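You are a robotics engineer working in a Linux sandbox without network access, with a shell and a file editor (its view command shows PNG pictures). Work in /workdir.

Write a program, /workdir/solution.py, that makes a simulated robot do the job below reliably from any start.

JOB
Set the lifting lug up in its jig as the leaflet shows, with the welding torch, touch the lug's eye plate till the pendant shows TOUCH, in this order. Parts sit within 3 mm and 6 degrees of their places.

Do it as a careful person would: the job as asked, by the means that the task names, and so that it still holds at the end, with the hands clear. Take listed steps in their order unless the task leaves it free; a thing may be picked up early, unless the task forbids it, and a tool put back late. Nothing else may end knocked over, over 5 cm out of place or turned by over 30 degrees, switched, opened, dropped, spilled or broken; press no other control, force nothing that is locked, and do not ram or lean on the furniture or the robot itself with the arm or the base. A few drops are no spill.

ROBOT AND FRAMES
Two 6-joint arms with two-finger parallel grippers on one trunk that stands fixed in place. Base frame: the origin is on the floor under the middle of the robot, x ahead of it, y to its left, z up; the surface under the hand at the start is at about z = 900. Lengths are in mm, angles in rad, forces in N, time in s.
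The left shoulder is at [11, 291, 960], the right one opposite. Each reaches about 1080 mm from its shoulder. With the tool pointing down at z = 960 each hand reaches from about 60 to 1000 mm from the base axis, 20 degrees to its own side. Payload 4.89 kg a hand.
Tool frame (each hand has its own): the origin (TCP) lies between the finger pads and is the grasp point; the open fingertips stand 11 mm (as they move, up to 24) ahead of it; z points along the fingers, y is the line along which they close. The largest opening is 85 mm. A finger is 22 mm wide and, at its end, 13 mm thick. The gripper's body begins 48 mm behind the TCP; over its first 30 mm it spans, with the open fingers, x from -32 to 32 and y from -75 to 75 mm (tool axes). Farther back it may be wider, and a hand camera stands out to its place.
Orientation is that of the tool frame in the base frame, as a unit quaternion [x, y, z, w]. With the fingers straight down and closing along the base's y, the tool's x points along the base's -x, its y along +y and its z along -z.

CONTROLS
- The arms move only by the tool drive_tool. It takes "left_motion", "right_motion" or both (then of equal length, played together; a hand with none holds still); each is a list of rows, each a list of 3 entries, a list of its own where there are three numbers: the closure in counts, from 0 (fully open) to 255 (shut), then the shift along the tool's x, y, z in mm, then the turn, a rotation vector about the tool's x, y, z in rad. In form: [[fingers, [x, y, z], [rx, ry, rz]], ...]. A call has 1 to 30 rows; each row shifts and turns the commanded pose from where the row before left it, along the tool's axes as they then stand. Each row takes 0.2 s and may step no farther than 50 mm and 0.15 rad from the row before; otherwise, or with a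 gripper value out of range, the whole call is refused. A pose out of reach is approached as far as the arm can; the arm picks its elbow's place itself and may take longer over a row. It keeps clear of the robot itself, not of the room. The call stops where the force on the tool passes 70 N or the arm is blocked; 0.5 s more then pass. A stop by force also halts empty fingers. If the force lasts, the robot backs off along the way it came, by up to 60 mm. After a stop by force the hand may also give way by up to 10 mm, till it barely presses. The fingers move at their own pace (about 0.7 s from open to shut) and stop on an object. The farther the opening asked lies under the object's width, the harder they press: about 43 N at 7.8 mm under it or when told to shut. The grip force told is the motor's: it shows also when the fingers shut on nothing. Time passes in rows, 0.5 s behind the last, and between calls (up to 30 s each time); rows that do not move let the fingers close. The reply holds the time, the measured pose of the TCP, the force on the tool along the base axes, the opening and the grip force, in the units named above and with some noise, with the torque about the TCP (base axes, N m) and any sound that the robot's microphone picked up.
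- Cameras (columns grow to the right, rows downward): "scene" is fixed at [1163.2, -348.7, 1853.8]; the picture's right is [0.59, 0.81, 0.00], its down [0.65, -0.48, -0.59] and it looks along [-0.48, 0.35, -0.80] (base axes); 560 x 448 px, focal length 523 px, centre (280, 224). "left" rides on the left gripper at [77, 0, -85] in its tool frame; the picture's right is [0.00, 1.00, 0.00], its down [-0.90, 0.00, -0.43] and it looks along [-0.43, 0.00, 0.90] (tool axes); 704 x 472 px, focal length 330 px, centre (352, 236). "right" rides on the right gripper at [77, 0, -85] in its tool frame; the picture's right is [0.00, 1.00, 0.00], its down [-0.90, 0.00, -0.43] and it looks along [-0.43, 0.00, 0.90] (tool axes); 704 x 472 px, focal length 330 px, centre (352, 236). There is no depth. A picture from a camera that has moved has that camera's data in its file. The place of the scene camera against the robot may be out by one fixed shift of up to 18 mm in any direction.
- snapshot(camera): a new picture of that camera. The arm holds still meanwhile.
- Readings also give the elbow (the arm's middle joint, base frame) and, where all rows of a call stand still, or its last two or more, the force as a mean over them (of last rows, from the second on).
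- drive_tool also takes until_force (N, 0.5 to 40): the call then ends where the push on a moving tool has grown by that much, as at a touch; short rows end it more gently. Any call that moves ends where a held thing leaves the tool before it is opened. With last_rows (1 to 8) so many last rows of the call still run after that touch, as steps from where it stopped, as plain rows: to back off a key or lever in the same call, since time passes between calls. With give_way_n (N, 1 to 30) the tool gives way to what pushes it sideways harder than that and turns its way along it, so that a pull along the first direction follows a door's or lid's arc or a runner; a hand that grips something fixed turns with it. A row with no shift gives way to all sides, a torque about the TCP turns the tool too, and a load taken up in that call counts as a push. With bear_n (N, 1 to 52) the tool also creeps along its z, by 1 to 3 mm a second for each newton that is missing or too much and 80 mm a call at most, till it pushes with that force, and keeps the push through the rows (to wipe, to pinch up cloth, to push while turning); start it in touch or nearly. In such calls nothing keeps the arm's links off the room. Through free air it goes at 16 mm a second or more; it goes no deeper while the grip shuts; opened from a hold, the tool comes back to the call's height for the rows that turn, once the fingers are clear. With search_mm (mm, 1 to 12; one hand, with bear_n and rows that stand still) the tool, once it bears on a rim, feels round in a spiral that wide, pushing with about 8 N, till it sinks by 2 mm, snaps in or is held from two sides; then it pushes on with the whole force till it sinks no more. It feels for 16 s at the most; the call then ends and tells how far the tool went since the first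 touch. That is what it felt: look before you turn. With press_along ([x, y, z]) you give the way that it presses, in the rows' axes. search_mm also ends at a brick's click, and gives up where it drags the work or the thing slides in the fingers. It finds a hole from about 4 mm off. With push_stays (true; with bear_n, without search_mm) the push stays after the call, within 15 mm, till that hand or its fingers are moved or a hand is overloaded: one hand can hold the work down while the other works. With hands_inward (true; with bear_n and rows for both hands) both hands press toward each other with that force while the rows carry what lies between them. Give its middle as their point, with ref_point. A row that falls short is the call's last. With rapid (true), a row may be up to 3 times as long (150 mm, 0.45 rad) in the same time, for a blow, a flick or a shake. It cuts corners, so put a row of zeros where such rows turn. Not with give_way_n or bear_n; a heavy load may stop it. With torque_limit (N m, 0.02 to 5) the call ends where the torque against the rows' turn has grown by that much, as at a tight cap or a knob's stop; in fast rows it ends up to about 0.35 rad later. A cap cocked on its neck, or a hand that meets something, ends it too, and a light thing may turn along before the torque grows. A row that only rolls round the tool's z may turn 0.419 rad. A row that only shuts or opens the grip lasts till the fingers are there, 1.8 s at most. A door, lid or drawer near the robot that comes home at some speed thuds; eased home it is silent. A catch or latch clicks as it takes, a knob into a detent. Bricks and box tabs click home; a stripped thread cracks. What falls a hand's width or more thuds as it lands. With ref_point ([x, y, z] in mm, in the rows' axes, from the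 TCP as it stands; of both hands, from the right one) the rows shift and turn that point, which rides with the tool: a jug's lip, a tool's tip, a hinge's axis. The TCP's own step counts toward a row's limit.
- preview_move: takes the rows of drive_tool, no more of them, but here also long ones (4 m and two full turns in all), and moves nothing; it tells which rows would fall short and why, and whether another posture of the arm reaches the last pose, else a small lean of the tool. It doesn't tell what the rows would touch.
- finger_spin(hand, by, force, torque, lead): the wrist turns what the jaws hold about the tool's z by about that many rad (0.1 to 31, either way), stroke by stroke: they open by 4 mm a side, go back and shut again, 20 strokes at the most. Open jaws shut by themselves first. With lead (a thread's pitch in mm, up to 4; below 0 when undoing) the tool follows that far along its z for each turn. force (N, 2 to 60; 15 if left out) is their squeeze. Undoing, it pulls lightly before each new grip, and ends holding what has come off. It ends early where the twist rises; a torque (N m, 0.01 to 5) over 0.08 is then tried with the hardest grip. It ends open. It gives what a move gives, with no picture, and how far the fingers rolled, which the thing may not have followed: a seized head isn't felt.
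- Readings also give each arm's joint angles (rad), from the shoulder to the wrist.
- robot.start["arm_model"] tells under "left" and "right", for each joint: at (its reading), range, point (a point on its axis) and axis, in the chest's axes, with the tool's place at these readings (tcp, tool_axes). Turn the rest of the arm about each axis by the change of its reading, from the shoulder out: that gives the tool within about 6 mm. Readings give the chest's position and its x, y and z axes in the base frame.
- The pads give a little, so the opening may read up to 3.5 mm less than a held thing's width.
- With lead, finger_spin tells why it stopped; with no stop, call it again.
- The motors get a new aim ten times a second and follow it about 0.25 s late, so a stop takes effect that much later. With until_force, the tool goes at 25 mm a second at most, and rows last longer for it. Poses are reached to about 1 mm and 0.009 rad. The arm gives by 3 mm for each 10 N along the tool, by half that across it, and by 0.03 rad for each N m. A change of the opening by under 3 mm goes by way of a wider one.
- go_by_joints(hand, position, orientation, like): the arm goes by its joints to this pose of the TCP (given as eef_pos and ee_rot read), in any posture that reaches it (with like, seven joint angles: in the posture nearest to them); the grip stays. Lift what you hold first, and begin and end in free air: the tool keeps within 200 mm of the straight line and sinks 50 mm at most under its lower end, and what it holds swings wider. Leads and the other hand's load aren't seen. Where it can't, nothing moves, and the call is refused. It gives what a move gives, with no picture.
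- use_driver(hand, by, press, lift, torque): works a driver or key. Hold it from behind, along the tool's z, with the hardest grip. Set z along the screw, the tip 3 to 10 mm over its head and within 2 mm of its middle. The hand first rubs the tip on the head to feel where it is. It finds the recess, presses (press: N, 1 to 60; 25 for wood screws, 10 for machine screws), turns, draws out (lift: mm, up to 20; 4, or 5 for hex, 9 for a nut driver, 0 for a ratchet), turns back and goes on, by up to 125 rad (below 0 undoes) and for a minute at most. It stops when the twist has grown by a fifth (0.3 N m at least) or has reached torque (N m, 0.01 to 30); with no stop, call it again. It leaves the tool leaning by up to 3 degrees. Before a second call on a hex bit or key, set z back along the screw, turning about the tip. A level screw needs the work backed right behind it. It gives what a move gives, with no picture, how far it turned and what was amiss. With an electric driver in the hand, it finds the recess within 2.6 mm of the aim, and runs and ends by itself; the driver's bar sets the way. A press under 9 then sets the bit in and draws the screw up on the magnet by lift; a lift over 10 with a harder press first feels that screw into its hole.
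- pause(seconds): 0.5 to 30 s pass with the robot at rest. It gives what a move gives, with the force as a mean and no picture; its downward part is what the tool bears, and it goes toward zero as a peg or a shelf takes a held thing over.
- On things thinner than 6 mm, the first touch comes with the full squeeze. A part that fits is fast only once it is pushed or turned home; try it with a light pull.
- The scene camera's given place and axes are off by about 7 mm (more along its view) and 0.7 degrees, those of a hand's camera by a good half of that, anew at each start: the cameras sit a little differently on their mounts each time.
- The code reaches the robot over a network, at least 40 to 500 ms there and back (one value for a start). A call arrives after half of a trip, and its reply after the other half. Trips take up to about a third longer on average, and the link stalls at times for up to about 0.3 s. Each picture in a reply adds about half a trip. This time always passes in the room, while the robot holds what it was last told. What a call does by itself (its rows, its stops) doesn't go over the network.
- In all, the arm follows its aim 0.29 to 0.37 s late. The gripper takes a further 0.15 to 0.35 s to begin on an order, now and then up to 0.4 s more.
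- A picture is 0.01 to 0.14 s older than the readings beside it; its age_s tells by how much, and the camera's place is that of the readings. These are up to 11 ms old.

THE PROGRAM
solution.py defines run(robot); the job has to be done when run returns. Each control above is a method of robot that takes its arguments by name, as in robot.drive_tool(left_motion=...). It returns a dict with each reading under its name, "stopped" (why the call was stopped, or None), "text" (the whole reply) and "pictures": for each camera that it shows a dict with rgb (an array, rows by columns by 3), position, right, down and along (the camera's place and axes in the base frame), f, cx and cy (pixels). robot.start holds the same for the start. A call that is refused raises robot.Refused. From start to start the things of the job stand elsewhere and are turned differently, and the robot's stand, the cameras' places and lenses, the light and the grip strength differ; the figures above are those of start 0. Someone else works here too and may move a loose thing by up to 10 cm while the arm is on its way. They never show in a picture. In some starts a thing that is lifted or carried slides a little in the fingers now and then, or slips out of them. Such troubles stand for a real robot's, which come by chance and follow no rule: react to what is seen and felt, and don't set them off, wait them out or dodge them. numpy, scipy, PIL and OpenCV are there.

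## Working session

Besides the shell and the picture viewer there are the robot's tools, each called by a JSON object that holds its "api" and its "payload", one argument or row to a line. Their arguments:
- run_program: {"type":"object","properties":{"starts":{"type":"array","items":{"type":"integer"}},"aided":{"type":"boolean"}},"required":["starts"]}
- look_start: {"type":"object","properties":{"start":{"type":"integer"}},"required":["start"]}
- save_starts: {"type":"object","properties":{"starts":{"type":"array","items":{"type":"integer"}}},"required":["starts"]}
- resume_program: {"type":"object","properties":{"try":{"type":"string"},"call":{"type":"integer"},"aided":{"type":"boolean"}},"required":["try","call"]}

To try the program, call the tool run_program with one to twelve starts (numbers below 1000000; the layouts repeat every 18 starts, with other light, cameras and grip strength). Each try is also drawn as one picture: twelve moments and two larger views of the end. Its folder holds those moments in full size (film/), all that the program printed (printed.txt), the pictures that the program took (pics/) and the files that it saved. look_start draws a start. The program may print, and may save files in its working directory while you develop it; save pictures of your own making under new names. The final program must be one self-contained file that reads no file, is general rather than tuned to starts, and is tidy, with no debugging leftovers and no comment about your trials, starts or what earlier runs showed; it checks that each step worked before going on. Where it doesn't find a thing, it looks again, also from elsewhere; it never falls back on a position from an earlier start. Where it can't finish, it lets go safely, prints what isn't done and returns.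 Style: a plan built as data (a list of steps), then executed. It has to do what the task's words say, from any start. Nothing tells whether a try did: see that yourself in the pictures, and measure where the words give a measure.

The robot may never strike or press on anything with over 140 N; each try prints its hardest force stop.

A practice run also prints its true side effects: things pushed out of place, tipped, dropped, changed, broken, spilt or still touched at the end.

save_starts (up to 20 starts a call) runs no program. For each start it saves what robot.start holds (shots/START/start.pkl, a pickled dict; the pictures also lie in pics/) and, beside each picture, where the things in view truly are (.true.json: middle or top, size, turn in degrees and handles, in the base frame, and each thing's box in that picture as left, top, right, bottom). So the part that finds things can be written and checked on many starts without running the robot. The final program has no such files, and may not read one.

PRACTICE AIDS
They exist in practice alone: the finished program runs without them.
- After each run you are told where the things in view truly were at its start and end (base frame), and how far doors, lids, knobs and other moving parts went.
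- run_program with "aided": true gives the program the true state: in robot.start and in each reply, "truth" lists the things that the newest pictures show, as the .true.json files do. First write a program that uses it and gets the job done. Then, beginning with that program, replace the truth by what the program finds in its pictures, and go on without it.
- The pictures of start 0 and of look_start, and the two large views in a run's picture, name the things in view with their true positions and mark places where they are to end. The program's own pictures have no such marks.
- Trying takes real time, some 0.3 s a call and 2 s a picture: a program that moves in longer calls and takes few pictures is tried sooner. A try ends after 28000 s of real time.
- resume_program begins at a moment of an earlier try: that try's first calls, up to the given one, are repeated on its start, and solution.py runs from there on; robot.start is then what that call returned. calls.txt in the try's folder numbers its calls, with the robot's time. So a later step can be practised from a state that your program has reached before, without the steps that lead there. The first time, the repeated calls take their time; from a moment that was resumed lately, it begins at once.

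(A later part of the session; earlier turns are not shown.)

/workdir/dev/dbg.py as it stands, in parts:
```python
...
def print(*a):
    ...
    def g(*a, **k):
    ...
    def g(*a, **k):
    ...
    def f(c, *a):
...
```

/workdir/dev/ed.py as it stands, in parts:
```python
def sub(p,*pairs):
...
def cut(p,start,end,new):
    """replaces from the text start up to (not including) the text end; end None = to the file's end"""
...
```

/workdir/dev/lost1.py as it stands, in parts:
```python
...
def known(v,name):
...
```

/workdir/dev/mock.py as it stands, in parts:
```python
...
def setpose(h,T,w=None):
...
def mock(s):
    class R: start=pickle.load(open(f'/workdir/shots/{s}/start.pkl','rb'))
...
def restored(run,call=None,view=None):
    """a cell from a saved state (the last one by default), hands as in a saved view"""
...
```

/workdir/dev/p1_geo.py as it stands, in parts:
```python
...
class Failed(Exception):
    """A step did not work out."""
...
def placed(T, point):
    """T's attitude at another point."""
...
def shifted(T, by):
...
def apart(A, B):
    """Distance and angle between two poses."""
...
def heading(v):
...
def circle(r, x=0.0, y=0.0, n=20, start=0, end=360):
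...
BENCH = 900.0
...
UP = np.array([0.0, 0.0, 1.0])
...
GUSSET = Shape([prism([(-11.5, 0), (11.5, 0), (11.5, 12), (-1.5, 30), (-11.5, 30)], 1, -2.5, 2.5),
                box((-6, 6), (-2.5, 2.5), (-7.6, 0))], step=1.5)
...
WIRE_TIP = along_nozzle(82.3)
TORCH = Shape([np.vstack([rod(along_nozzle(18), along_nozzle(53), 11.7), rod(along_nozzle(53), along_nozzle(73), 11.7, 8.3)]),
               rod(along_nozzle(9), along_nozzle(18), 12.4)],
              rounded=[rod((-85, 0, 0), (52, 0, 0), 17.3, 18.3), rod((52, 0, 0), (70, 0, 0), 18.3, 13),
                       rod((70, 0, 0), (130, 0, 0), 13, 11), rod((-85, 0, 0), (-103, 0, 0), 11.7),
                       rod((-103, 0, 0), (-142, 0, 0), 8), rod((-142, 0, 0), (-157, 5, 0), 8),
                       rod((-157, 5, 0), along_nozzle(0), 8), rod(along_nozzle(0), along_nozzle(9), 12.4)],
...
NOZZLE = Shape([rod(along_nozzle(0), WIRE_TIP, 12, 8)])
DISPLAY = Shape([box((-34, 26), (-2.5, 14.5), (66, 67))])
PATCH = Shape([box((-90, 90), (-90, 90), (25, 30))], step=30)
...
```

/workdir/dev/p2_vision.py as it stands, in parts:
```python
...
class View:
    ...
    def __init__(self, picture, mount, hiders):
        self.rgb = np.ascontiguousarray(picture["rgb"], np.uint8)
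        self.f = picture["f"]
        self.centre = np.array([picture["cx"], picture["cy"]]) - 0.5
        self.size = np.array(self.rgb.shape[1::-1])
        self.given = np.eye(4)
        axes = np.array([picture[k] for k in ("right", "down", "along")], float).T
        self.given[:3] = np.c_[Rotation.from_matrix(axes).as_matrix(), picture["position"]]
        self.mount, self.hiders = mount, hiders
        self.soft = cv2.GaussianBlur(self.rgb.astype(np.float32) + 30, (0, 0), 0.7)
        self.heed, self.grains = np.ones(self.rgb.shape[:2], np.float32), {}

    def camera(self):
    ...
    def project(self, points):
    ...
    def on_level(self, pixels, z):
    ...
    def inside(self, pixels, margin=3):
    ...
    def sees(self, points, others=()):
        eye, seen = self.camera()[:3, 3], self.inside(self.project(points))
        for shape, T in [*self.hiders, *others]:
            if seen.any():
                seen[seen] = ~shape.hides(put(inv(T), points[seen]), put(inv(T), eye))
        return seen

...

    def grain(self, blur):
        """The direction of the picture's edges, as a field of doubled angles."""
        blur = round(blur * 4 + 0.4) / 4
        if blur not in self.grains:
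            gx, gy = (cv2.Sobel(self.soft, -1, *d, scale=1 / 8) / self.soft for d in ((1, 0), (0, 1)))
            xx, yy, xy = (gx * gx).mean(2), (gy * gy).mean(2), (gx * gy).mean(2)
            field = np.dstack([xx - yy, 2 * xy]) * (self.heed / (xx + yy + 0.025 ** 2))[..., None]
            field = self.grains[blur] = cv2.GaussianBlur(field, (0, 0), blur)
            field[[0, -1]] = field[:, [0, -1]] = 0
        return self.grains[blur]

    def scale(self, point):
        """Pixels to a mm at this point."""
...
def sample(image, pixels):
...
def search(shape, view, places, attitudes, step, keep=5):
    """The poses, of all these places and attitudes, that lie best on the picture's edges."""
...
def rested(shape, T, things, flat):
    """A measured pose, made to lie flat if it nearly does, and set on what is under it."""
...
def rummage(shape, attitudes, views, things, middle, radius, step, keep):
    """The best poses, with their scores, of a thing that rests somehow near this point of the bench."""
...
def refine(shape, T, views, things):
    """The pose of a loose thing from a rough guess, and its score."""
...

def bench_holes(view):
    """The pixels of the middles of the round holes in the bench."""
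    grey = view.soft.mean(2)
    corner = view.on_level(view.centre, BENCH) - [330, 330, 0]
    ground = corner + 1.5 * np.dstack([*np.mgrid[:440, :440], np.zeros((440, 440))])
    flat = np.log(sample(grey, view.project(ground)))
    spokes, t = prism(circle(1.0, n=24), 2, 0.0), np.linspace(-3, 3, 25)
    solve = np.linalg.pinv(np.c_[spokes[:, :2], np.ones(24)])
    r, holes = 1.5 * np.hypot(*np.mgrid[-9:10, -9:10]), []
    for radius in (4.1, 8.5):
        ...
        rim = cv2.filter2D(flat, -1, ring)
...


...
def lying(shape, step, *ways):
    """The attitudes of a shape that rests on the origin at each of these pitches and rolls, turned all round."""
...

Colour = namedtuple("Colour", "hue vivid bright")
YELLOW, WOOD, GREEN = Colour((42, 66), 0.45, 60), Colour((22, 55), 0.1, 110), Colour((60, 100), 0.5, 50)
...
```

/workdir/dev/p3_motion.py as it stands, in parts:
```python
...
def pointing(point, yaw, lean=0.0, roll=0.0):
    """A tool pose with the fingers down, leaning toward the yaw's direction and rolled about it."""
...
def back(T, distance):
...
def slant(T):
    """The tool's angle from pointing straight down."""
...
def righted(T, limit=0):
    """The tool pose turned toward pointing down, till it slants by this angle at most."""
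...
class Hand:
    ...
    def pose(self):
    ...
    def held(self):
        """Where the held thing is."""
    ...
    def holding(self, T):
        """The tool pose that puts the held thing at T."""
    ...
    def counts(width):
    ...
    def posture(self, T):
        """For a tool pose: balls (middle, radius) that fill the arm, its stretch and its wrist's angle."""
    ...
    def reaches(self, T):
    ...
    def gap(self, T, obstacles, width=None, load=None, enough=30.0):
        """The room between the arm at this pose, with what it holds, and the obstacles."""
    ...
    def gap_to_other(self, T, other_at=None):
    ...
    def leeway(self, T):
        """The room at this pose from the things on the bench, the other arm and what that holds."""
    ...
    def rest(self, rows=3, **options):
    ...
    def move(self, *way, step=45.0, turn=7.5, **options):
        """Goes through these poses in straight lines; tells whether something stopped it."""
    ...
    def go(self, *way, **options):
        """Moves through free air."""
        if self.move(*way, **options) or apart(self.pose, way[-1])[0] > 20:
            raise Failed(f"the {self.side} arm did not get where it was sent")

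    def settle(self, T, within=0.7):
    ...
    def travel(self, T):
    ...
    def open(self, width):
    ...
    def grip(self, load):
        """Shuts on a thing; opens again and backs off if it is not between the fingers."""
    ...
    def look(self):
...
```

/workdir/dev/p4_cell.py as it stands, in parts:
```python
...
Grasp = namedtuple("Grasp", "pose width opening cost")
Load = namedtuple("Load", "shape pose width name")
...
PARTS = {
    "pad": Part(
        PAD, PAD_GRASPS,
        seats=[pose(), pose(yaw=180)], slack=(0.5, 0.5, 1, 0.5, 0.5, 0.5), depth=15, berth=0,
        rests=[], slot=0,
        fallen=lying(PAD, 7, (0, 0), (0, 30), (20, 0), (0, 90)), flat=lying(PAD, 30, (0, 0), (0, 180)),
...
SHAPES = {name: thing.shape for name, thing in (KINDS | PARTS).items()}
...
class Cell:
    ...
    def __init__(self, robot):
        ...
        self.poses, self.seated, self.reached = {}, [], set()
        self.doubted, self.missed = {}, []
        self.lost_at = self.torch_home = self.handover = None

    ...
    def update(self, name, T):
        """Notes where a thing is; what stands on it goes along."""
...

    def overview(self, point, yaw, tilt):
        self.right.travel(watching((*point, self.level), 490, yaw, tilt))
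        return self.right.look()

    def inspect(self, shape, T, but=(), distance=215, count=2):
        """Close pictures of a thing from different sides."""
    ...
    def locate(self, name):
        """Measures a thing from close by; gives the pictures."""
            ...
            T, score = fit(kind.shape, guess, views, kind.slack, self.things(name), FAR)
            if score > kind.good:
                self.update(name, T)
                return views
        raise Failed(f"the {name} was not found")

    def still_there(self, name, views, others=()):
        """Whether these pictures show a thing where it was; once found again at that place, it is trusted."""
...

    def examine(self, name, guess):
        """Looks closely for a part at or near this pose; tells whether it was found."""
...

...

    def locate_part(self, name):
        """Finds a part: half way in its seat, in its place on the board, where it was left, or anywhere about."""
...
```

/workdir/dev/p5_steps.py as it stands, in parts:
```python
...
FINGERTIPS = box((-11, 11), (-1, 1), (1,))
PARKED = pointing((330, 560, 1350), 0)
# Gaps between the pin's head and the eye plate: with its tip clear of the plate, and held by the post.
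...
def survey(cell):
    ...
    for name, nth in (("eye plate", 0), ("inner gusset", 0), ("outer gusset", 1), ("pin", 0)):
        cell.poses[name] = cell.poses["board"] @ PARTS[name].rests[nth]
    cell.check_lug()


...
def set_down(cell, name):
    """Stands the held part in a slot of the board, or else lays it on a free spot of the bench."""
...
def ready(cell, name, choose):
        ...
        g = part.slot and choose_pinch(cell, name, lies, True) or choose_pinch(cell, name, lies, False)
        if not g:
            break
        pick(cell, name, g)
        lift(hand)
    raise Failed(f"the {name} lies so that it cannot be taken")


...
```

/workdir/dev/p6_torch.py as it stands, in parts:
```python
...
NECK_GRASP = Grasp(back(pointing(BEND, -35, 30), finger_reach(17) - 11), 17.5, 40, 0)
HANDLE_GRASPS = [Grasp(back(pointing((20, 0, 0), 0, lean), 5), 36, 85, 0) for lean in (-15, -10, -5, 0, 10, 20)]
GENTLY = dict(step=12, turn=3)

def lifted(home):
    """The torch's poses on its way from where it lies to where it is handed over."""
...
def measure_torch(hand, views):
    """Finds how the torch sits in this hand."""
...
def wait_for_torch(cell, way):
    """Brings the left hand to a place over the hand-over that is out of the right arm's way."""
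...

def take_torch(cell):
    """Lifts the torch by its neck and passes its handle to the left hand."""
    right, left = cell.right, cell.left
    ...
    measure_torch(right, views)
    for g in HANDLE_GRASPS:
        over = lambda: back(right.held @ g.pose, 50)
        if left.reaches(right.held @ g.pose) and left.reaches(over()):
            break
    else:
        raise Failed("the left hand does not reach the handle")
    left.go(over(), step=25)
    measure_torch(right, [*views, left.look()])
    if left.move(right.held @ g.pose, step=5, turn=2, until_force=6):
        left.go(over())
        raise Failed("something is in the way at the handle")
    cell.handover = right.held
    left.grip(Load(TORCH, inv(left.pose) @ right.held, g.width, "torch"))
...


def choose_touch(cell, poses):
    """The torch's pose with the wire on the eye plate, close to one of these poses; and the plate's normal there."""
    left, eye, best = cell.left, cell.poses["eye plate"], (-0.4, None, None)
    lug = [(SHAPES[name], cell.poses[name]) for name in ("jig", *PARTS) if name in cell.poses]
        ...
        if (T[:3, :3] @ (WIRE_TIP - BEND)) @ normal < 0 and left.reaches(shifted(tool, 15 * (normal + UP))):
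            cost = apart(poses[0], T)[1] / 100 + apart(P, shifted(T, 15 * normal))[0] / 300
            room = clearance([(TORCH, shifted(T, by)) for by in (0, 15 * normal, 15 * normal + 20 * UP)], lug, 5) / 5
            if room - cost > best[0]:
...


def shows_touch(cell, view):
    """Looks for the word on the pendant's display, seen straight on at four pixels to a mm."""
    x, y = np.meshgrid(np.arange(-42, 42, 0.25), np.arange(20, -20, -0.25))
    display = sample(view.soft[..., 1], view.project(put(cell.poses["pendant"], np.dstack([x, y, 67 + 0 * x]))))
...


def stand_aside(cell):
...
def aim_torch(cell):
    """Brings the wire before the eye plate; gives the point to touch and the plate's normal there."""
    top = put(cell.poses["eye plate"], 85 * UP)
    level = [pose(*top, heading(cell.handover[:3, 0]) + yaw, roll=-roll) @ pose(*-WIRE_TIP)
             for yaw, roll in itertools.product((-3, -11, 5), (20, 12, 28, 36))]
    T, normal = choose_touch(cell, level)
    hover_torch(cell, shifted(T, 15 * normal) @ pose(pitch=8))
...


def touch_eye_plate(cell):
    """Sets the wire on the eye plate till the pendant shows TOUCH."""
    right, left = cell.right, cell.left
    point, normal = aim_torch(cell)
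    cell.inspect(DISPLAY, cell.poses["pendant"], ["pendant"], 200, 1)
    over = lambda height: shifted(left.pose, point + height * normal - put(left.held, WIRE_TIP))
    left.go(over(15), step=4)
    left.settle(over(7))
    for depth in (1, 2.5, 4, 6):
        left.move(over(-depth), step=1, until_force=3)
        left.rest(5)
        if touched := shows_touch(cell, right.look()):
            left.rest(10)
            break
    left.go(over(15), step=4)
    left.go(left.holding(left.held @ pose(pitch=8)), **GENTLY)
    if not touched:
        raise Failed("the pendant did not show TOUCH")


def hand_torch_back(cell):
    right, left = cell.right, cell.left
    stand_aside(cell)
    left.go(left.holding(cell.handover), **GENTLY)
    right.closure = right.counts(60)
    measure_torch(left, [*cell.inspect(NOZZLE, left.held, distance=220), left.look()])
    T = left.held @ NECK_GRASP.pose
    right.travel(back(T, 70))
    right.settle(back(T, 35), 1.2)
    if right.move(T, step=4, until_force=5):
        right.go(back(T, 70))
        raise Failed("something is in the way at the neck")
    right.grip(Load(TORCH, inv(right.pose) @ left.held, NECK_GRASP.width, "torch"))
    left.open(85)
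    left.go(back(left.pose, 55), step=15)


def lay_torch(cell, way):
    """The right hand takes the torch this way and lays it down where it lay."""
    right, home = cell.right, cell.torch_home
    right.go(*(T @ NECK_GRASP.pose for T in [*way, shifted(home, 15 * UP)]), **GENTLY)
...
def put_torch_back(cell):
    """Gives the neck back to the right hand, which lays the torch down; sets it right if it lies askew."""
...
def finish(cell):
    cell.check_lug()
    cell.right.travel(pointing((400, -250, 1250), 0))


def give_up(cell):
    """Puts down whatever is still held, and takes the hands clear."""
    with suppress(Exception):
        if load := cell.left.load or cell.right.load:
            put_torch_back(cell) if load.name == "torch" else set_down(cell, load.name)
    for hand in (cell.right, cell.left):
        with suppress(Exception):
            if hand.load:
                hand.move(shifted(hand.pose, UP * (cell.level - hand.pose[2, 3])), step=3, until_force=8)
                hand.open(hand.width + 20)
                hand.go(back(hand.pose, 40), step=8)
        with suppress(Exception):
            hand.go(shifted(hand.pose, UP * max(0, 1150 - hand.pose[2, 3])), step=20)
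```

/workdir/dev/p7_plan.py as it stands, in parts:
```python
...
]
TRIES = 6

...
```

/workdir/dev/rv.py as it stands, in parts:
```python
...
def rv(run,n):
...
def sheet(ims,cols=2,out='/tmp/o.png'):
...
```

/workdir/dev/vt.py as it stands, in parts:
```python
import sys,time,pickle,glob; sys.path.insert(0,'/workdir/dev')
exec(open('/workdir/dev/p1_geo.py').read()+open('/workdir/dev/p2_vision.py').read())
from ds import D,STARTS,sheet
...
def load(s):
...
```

View /tmp/o.png

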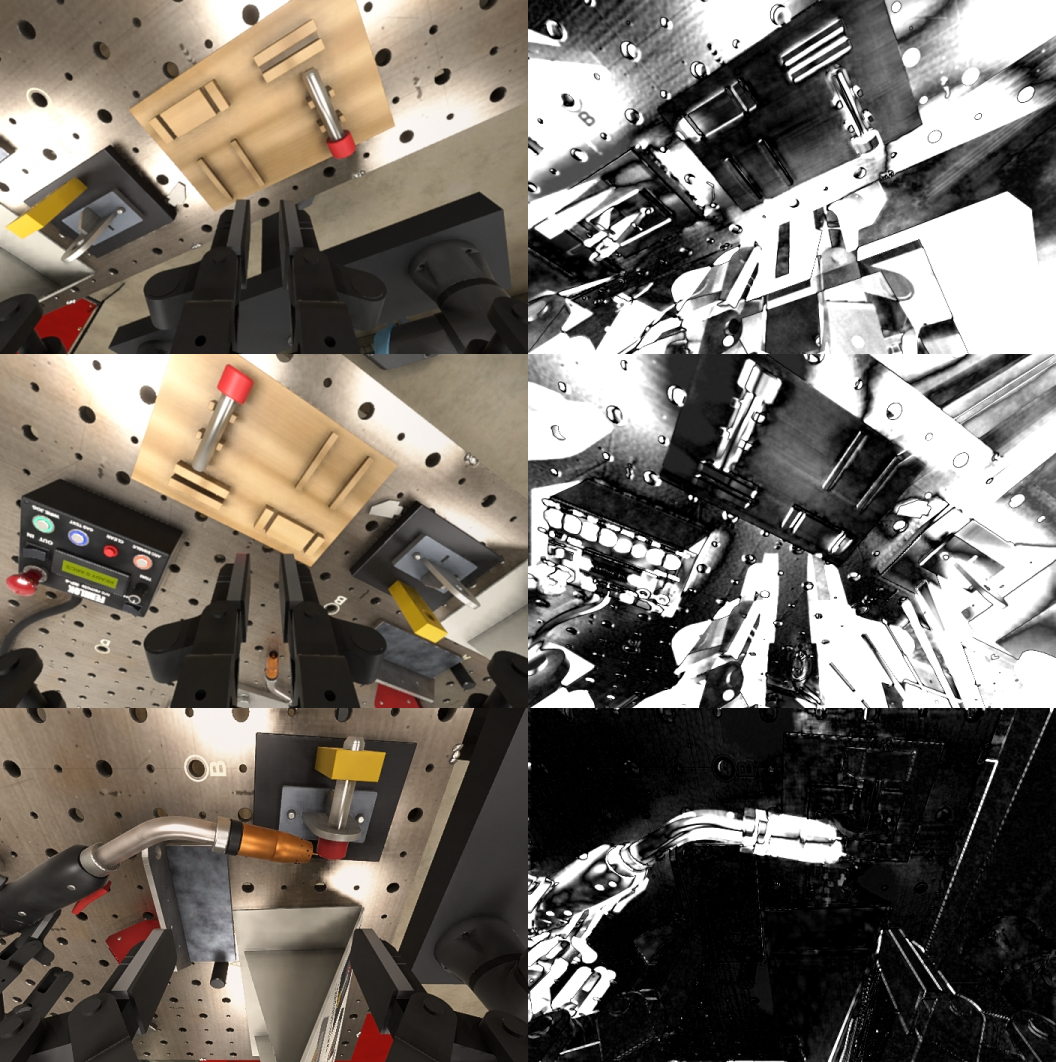

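```bash
cd /workdir; cat dev/drops.py dev/lost4.py | cut -c1-220; cat dev/plan_t3.py | cut -c1-200; sed -n '/^class Shape/,/^def clearance/p' dev/p1_geo.py | grep -n "def \|self\.[a-z0-9]* *[,=]" | cut -c1-160
```

```text
# the dropped parts of run 029: list of dicts(run,name,lost,views,true)
exec(open('/workdir/dev/rv.py').read())
import re
TN={'eye plate':'eye plate','inner gusset':'gusset','outer gusset':'gusset','pin':'locating pin','pad':'slotted pad'}
def drops(runs='029'):
    out=[]
    for D in sorted(glob.glob(f'/workdir/runs/{runs}_start1???')):
        L=open(D+'/log.txt').read(); run=D.split('/')[-1]; known=[]
        for m in re.finditer(r'DROPPED ([a-z ]+) \[(.*?)\] (\d+)\n(.*?)(?=##|$)',L,re.S):
            name=m[1]; ns=[int(n) for n in re.findall(r'look (\d+)',m[4])]; vs=[rv(run,n) for n in ns]; lost=np.array(m[2].split(),float)
            ts=[t for v in vs for t in v.d['truth'] if t['name']==TN[name]]
            if 'gusset' in name:
                other=[T[:3,3] for n,T in vs[0].poses.items() if 'gusset' in n]
                ts=[t for t in ts if all(norm(np.array(t['centre'])-k)>6 for k in known) and not (name=='inner gusset' and t['tilt']<3 and any(norm((t['centre']-o)[:2])<4 for o in other))] or ts
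                if ts: known.append(np.array(ts[0]['centre']))
            out.append(dict(run=run,name=name,lost=lost,views=vs,true=ts[0] if ts else None))
    return out
exec(open('/workdir/dev/drops.py').read())
ATT={'gusset':lying(GUSSET,15,(0,90),(0,-90),*((p,0) for p in (0,-90,54,-54,126,180,90))),
     'eye':lying(EYE,8,(0,90),(0,70),(0,110),(0,0),(95,0),(29,0)),
     'pin':lying(PIN,6,(4.4,0)),
     'pad':lying(PAD,7,(0,0),(0,30),(20,0),(0,90))}
D=drops(); extra={}
ids=[int(a) for a in sys.argv[1:]]; out={}
for i in ids:
    d=D[i]; vs=d['views']; shape=SHAPES[d['name']]; key=d['name'].split()[-1] if 'eye' not in d['name'] else 'eye'
    things=[(SHAPES[n],T) for n,T in vs[0].poses.items() if n!=d['name']]+extra.setdefault(d['run'],[])+[(TABLE,pose(z=900))]; t=time.time()
    c=rummage(shape,ATT[key],vs,things,np.r_[d['lost'][:2],900],150,3.5,20); t1=time.time()-t
    res=[(sc,norm(put(R,shape.middle)-d['true']['centre']),R) for R,sc in c]
    near=[r for r in res if r[1]<25]; loc=''
    if near:
        c=rummage(shape,ATT[key],vs,things,np.r_[put(near[0][2],shape.middle)[:2],900],25,2.5,10)
        R,sc=c[0]; e=norm(put(R,shape.middle)-d['true']['centre']); loc=f"local {sc:.2f}/{e:.0f} t{np.degrees(np.arccos(R[2,2])):.0f} vs {d['true']['tilt']}"
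        if e<4: extra[d['run']].append((shape,R)); out[i]=R
    print(i,key,f'{t1:.0f}+{time.time()-t-t1:.0f}s','OK ' if res[0][1]<25 else 'BAD',' '.join(f"{r[0]:.2f}/{r[1]:.0f}" for r in res[:5]),loc,flush=True)
    for v in vs: v.grains={}
pickle.dump(out,open(f'/tmp/lost{ids[0]}.pkl','wb'))
exec(open('/workdir/dev/mock.py').read())
rng=np.random.default_rng(int(sys.argv[1])); res=Counter(); bad=[]
def plan(c,name):
    lies=c.poses[name]
    for g in pinches(name):
        if room_to_take(c,name,g,lies)>0: return 'ok'
    return 'NONE'
t0=time.time()
while time.time()-t0<float(sys.argv[2]):
    s=int(rng.integers(18)); c=mock(s); name=rng.choice(['eye plate','inner gusset','outer gusset','pin','pad'],p=[.3,.3,.3,.05,.05]); part=PARTS[name]
    for n,nth in (("eye plate",0),("inner gusset",0),("outer gusset",1),("pin",0)): c.poses[n]=c.poses['board']@PARTS[n].rests[nth]
    for n in PARTS:
        if n==name: break
        c.poses[n]=c.lug@PARTS[n].seats[0]; c.seated.append(n)
    a,b=c.poses.pop(name)[:3,3],c.lug[:3,3]; things=c.things()
    for _ in range(200):
        p=a+(b-a)*rng.uniform(0,1)+np.r_[rng.normal(size=2)*45,0]; p[2]=900
        flat=rng.uniform()<0.7 or name in('pin','pad'); A=pose(yaw=rng.uniform(0,360))@(part.flat[rng.integers(len(part.flat))] if flat else part.fallen[rng.integers(len(part.fallen)//2,len(part.falle
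        for z in (0,8,15.3,22,24,26):
            T=shifted(A,p+z*UP)
            if clearance([(part.shape,shifted(T,0.3*UP))],things,3)>0: break
        else: continue
        under=np.array([p+(z-1)*UP])
        if min(sh.distance(put(inv(P),under))[0] for sh,P in things)<0 and p[0]>330: break
    c.poses[name]=T; t=time.time(); r=plan(c,name); res[name.split()[-1],flat,r.split()[0]]+=1
    if r!='ok': print(s,name,'flat' if flat else f'edge{np.degrees(np.arccos(T[2,2])):.0f}',z,put(inv(c.poses['jig']),p)[:2].round(),r,f'{time.time()-t:.0f}s',flush=True)
    if r.startswith('NO'): bad.append((s,name,dict(c.poses),list(c.seated)))
print(sorted(res.items())); pickle.dump(bad,open(f'/tmp/bad{sys.argv[1]}.pkl','wb'))
8:    def __init__(self, solids, openings=(), rounded=(), hidden=(), step=3.0):
9:        self.hulls, self.corners, edges = [], [], []
31:        self.points, self.along, self.n1, self.n2, length = np.split(np.array(rows), [3, 6, 9, 12], 1)
32:        self.length = length[:, 0]
33:        self.sharp = (self.n1 * self.n2).sum(1) < 0.8
34:        self.skin = np.vstack([self.points, *self.corners])
35:        self.balls = np.array([[*c.mean(0), norm(c - c.mean(0), axis=1).max()] for c in self.corners])
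36:        self.middle = (self.skin.min(0) + self.skin.max(0)) / 2
37:        self.radius = norm(self.skin - self.middle, axis=1).max()
39:    def distance(self, points):
43:    def hides(self, points, eye):
50:        for h in itertools.compress(self.hulls, aside < self.balls[:, 3] + norm(points - middle, axis=1).max()):
59:def clearance(bodies, obstacles, enough=30.0):
```

```bash
cd /workdir; sed -i 's/room_to_take(c,name,g,lies)>0/room_to_take(c,name,g,lies)>-0.5/' dev/plan_t3.py; (OMP_NUM_THREADS=1 python3 dev/plan_t3.py 1 150 > /tmp/p1.txt &  OMP_NUM_THREADS=1 python3 dev/plan_t3.py 2 150 > /tmp/p2.txt; wait); cat /tmp/p1.txt /tmp/p2.txt | cut -c1-400 | sed 's/np.True_/F/g; s/np.False_/E/g'
```

```text
7 outer gusset edge90 0 [ 11. -74.] NONE 22s
[(('gusset', False, 'NONE'), 1), (('gusset', False, 'ok'), 10), (('gusset', True, 'ok'), 22), (('pad', True, 'ok'), 2), (('pin', True, 'ok'), 5), (('plate', False, 'ok'), 13), (('plate', True, 'ok'), 8)]
10 outer gusset flat 0 [-88.  94.] NONE 3s
[(('gusset', False, 'ok'), 17), (('gusset', True, 'NONE'), 1), (('gusset', True, 'ok'), 31), (('pad', True, 'ok'), 3), (('pin', True, 'ok'), 3), (('plate', False, 'ok'), 26), (('plate', True, 'ok'), 12)]
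```

```bash
cd /workdir; cat > /tmp/e.py <<'E'
exec(open('/workdir/dev/ed.py').read())
sub('p2_vision.py',
('''        self.heed, self.grains = np.ones(self.rgb.shape[:2], np.float32), {}
''','''        self.glare = cv2.erode(np.float32(self.rgb.min(2) > 240), np.ones((5, 5)))
        self.heed, self.grains = np.ones(self.rgb.shape[:2], np.float32), {}
'''),
('''        eye, seen = self.camera()[:3, 3], self.inside(self.project(points))
''','''        eye, pixels = self.camera()[:3, 3], self.project(points)
        seen = self.inside(pixels) & (sample(self.glare, pixels) < 0.5)
'''),
('''    def grain(self, blur):
''','''    def news(self, old, moved):
        """Marks what differs from an older picture from the same spot, but for the hands and the moved things."""
        ground = self.on_level(np.dstack(np.meshgrid(*map(np.arange, self.size))), BENCH + 15)
        pair = np.log(self.soft), np.log(sample(old.soft, old.project(ground)))
        ranks = [np.percentile(p[::4, ::4], np.arange(1, 100, 4), axis=(0, 1)).T for p in pair]
        changed = True
        for (a, b), (ranks_a, ranks_b) in zip((pair, pair[::-1]), (ranks, ranks[::-1])):
            a = np.float32(np.dstack([np.interp(a[..., c], ranks_a[c], ranks_b[c]) for c in range(3)]))
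            b = np.float32(b.clip(ranks_b[:, 0], ranks_b[:, -1]))
            changed &= np.maximum(a - cv2.dilate(b, None), cv2.erode(b, None) - a).max(2) > 0.06
        marks = np.float32(changed)
        for shape, T in [*moved, *self.hiders, *old.hiders]:
            for corners in (put(T, c) for c in shape.corners):
                if put(inv(self.camera()), corners)[:, 2].min() > 10:
                    outline = cv2.convexHull(np.int32(self.project(corners)))
                    cv2.polylines(cv2.fillConvexPoly(marks, outline, 0), [outline], True, 0, 12)
        return cv2.morphologyEx(marks, cv2.MORPH_OPEN, np.ones((2, 2)))

    def grain(self, blur):
'''),
('''def bench_holes(view):
''','''def novelties(marked, middle):
    """The places round this point of the bench that the marks in these pictures point to, the likeliest first."""
    offsets = np.moveaxis(np.mgrid[-400:401:5, -400:401:5, 4:65:10], 0, -1)
    places, votes = middle + offsets, np.zeros(offsets.shape[:-1])
    for view, marks in marked:
        pixels = view.project(places)
        votes += sample(cv2.GaussianBlur(marks, (0, 0), 7 * view.scale(middle)), pixels) * view.inside(pixels)
    votes *= (1 - norm(offsets * [1, 1, 3], axis=-1) / 800) * (places[..., 0] > 300)
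    peaks = (votes == maximum_filter(votes, (15, 15, 13))) & (votes > 0.1)
    return places[peaks][np.argsort(-votes[peaks])]


def bench_holes(view):
'''),
('''Colour = namedtuple(''','''def tumbled(shape):
    """Attitudes all round."""
    return lying(shape, 20, *((pitch, roll) for pitch in range(-80, 81, 20)
                              for roll in np.linspace(0, 360, int(15 * np.cos(np.radians(pitch))) + 1, endpoint=False)))


Colour = namedtuple('''))
sub('p4_cell.py',
('self.doubted, self.missed = {}, []','self.doubted, self.missed, self.album = {}, [], {}'),
('''            if score > kind.good:
                self.update(name, T)
                return views
''','''            if score > kind.good:
                self.update(name, T)
                if name in ("jig", "board"):
                    self.remember(name, views)
                return views
'''),
('''    def overview(self, point, yaw, tilt):
''','''    def remember(self, subject, views):
        """Keeps pictures from a time when the places of all parts are known."""
        if set(PARTS) <= set(self.poses):
            self.album[subject] = views, dict(self.poses)

    def overview(self, point, yaw, tilt):
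'''))
cut('p4_cell.py','    def examine(self, name, guess):','    def locate_part','''    def examine(self, name, guess, anyhow=False):
        """Looks closely for a part at or near this pose; tells whether it was found."""
        part, things = PARTS[name], self.things(name)
        views = self.inspect(part.shape, guess, [name], count=3)
        middle = np.r_[put(guess, part.shape.middle)[:2], self.level]
        found = [refine(part.shape, guess, views, things)]
        for attitudes in (part.fallen, tumbled(part.shape))[:1 + anyhow]:
            if max(score for _, score in found) < 0.7:
                near = rummage(part.shape, attitudes, views, things, middle, 30, 2.5, 10)
                found += near + [refine(part.shape, T, views, things) for T, _ in near[:2]]
        T, score = max(found, key=lambda f: f[1])
        if score < 0.57 or len(views) < 2:
            return False
        T = max((T @ pose(roll=roll) for roll in part.rolls), key=lambda P: P[2, 2])
        self.poses[name] = rested(part.shape, T, things, part.flat)
        return True

    def changed_places(self):
        """Takes the kept pictures anew; gives the places where something has turned up since."""
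        hand, marked = self.right, []
        for views, poses in self.album.values():
            moved = [(SHAPES[n], T) for a, b in ((poses, self.poses), (self.poses, poses)) for n, T in a.items()
                     if n not in b or np.hypot(*apart(T, b[n])) > 3]
            for old in views:
                with suppress(Failed):
                    hand.travel(old.hiders[0][1])
                    hand.settle(old.hiders[0][1], 1)
                    view = hand.look()
                    marked.append((view, view.news(old, moved)))
        return novelties(marked, np.r_[self.lost_at[:2], self.level])

    def seek(self, name):
        """Looks for a part that may lie anyhow: where things have changed, round where it was lost, and farther out."""
        part, examined, self.right.closure = PARTS[name], [], 0
        self.locate("jig")
        for place in self.changed_places()[:3]:
            with suppress(Failed):
                if self.examine(name, pose(*place) @ pose(*-part.shape.middle), True):
                    return
        for offset in [(0, 0), *circle(220, n=6)]:
            middle = np.r_[self.lost_at[:2] + offset, self.level]
            middle[0] = max(middle[0], 360)
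            with suppress(Failed):
                views = self.inspect(PATCH, pose(*middle), distance=280, count=3)
                for T, score in rummage(part.shape, part.fallen, views, self.things(name), middle, 150, 3.5, 20)[:5]:
                    if score > 0.38 and all(apart(T, other)[0] > 30 for other in examined):
                        examined.append(T)
                        if self.examine(name, T):
                            return
        raise Failed(f"the {name} was not found")

''')
sub('p5_steps.py',
('''        cell.poses[name] = cell.poses["board"] @ PARTS[name].rests[nth]
''','''        cell.poses[name] = cell.poses["board"] @ PARTS[name].rests[nth]
    cell.remember("bench", views[:3])
'''),
('''        if not g:
            break
''','''        if not g:
            cell.lost_at = cell.poses.pop(name)[:3, 3]
            break
'''))
sub('p7_plan.py',('TRIES = 6','TRIES = 12'))

sub('p6_torch.py',
('''HANDLE_GRASPS = [Grasp(back(pointing((20, 0, 0), 0, lean), 5), 36, 85, 0) for lean in (-15, -10, -5, 0, 10, 20)]
''','''HANDLE_GRASPS = [Grasp(back(pointing((20, 0, 0), 0, lean), 5), 36, 85, 0) for lean in (-5, -10, 0, -15, 10, 20)]
'''),
('''    for g in HANDLE_GRASPS:
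        over = lambda: back(right.held @ g.pose, 50)
        if left.reaches(right.held @ g.pose) and left.reaches(over()):
            break
    else:
        raise Failed("the left hand does not reach the handle")
    left.go(over(), step=25)
''','''    g = max(HANDLE_GRASPS, key=lambda g: room_for_both(cell, right.held, right.held @ g.pose))
    over = lambda: back(right.held @ g.pose, 50)
    left.go(over(), step=25)
'''),
('''    if left.move(right.held @ g.pose, step=5, turn=2, until_force=6):
        left.go(over())
        raise Failed("something is in the way at the handle")
''','''    close_in(left, right.held @ g.pose, "handle")
'''),
('''def take_torch(cell):
''','''def room_for_both(cell, T, tool):
    """The room for the arms with the torch at T, the right hand at its neck and the left one at this pose."""
    left, right, neck = cell.left, cell.right, T @ NECK_GRASP.pose
    if not all(hand.reaches(back(P, d)) for hand, P in ((left, tool), (right, neck)) for d in (0, 50)):
        return -99
    return min(left.gap(tool, cell.things(), enough=35), *(right.gap_to_other(back(neck, d), tool) - 10 for d in (0, 70)))


def close_in(hand, T, where):
    """Brings the open fingers round the torch, which the other hand holds."""
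    if hand.move(T, step=4, turn=2, until_force=6) or apart(hand.pose, T)[0] > 6:
        hand.move(back(hand.pose, 50))
        raise Failed(f"something is in the way at the torch's {where}")


def take_torch(cell):
'''),
('''            cost = apart(poses[0], T)[1] / 100 + apart(P, shifted(T, 15 * normal))[0] / 300
''','''            tried = sum(apart(pose(*put(T, WIRE_TIP)), spot)[0] < 6 for spot in cell.missed)
            cost = apart(poses[0], T)[1] / 50 + apart(P, shifted(T, 15 * normal))[0] / 300 + min(tried, 2) / 4
'''),
('best = cell.left, cell.poses["eye plate"], (-0.4, None, None)','best = cell.left, cell.poses["eye plate"], (-0.9, None, None)'),
('''    level = [pose(*top, heading(cell.handover[:3, 0]) + yaw, roll=-roll) @ pose(*-WIRE_TIP)
             for yaw, roll in itertools.product((-3, -11, 5), (20, 12, 28, 36))]
''','''    level = [pose(*top, heading(cell.torch_home[:3, 0]) - yaw, roll=-roll) @ pose(*-WIRE_TIP)
             for yaw, roll in itertools.product((37, 31, 44, 52), (24, 16, 32))]
'''))
cut('p6_torch.py','def touch_eye_plate(cell):','def lay_torch','''def touch_eye_plate(cell):
    """Sets the wire on the eye plate, measuring where it is after each step, till the pendant shows TOUCH."""
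    left = cell.left
    point, normal = aim_torch(cell)
    cell.missed.append(pose(*point))
    over = lambda height: shifted(left.pose, point + height * normal - put(left.held, WIRE_TIP))
    left.go(over(15), step=4)
    for height in (5, -1.5, -2, -3):
        left.move(over(height), step=1, until_force=3)
        left.rest(5)
        if touched := height < 0 and shows_touch(cell):
            left.rest(10)
            break
        measure_torch(left, cell.inspect(NOZZLE, left.held, distance=200))
    left.go(over(15), step=4)
    left.go(left.holding(left.held @ pose(pitch=8)), **GENTLY)
    if not touched:
        raise Failed("the pendant did not show TOUCH")


def hand_torch_back(cell):
    """Holds the torch out about where it was handed over, and the right hand takes its neck."""
    right, left = cell.right, cell.left
    room, middle = lambda T: room_for_both(cell, T, left.holding(T)), cell.handover[:3, 3]
    offers = [placed(pose(yaw=yaw) @ cell.handover @ pose(pitch=-dip), middle + (0, -aside, up))
              for aside, up, dip, yaw in itertools.product((0, 25, 50), (0, 25), (5, 10), (3, 8))]
    for _ in range(3):
        stand_aside(cell)
        left.go(left.holding(max(offers, key=room)), **GENTLY)
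        measure_torch(left, [*cell.inspect(NOZZLE, left.held, distance=220), left.look()])
        if room(left.held) > 12:
            break
    T, right.closure = left.held @ NECK_GRASP.pose, right.counts(60)
    right.travel(back(T, 70))
    right.settle(back(T, 35), 1.2)
    close_in(right, T, "neck")
    right.grip(Load(TORCH, inv(right.pose) @ left.held, NECK_GRASP.width, "torch"))
    left.open(85)
    left.go(back(left.pose, 55), step=15)


''')
sub('p6_torch.py',
('''def shows_touch(cell, view):
    """Looks for the word on the pendant's display, seen straight on at four pixels to a mm."""
''','''def shows_touch(cell):
    """Looks for the word on the pendant's display, seen straight on at four pixels to a mm."""
    view, = cell.inspect(DISPLAY, cell.poses["pendant"], ["pendant"], 200, 1)
'''))
cut('p6_torch.py','def give_up(cell):',None,'''def give_up(cell):
    """Puts down whatever is still held, and takes the hands clear."""
    for _ in range(3):
        with suppress(Exception):
            if load := cell.left.load or cell.right.load:
                put_torch_back(cell) if load.name == "torch" else set_down(cell, load.name)
    for hand in (cell.right, cell.left):
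        with suppress(Exception):
            if hand.load:
                lower = (shifted(hand.pose, -UP * d) for d in range(0, 500, 5))
                hand.move(*itertools.takewhile(lambda T: hand.gap(T, cell.things()) > 5, lower), until_force=8)
                hand.open(85)
                hand.go(back(hand.pose, 40), step=8)
        with suppress(Exception):
            hand.travel(PARKED if hand is cell.left else CLEAR)
''')
sub('p6_torch.py',('cell.right.travel(pointing((400, -250, 1250), 0))','cell.right.travel(CLEAR)'))
sub('p5_steps.py',('PARKED = pointing((330, 560, 1350), 0)','PARKED, CLEAR = pointing((330, 560, 1350), 0), pointing((400, -250, 1250), 0)'))
sub('p3_motion.py',('''            raise Failed(f"the {self.side} arm did not get where it was sent")''','''            raise Failed(f"the {self.side} arm did not get where it was sent")'''))
E
python3 /tmp/e.py; cat > /tmp/a.py <<'E'
exec(open('/workdir/dev/rv.py').read())
ims=[]
for run,a,b in (('032_start213',65,76),('032_start213',62,71),('032_start213',63,72)):
    A,B=rv(run,a),rv(run,b); print(apart(A.tool,B.tool)); t=time.time()
    d=B.news(A,[]); print(time.time()-t,d.mean()); im=B.rgb.copy(); im[d>0]=(0,255,0); ims+=[A.rgb,im]
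sheet([cv2.resize(i,None,fx=.6,fy=.6,interpolation=cv2.INTER_AREA) for i in ims[:6]],2)
print(len(tumbled(GUSSET)))
E
OMP_NUM_THREADS=1 python3 /tmp/a.py
```

```text
(np.float64(1.0770329614270056), np.float64(0.5735244963246043))
0.2509269714355469 0.00044238733
(np.float64(3.2403703492039937), np.float64(0.267711950319068))
0.22036433219909668 0.053811755
(np.float64(3.201562118716362), np.float64(0.4283498099683821))
0.22388625144958496 0.038972218
1656
```

View /tmp/o.png

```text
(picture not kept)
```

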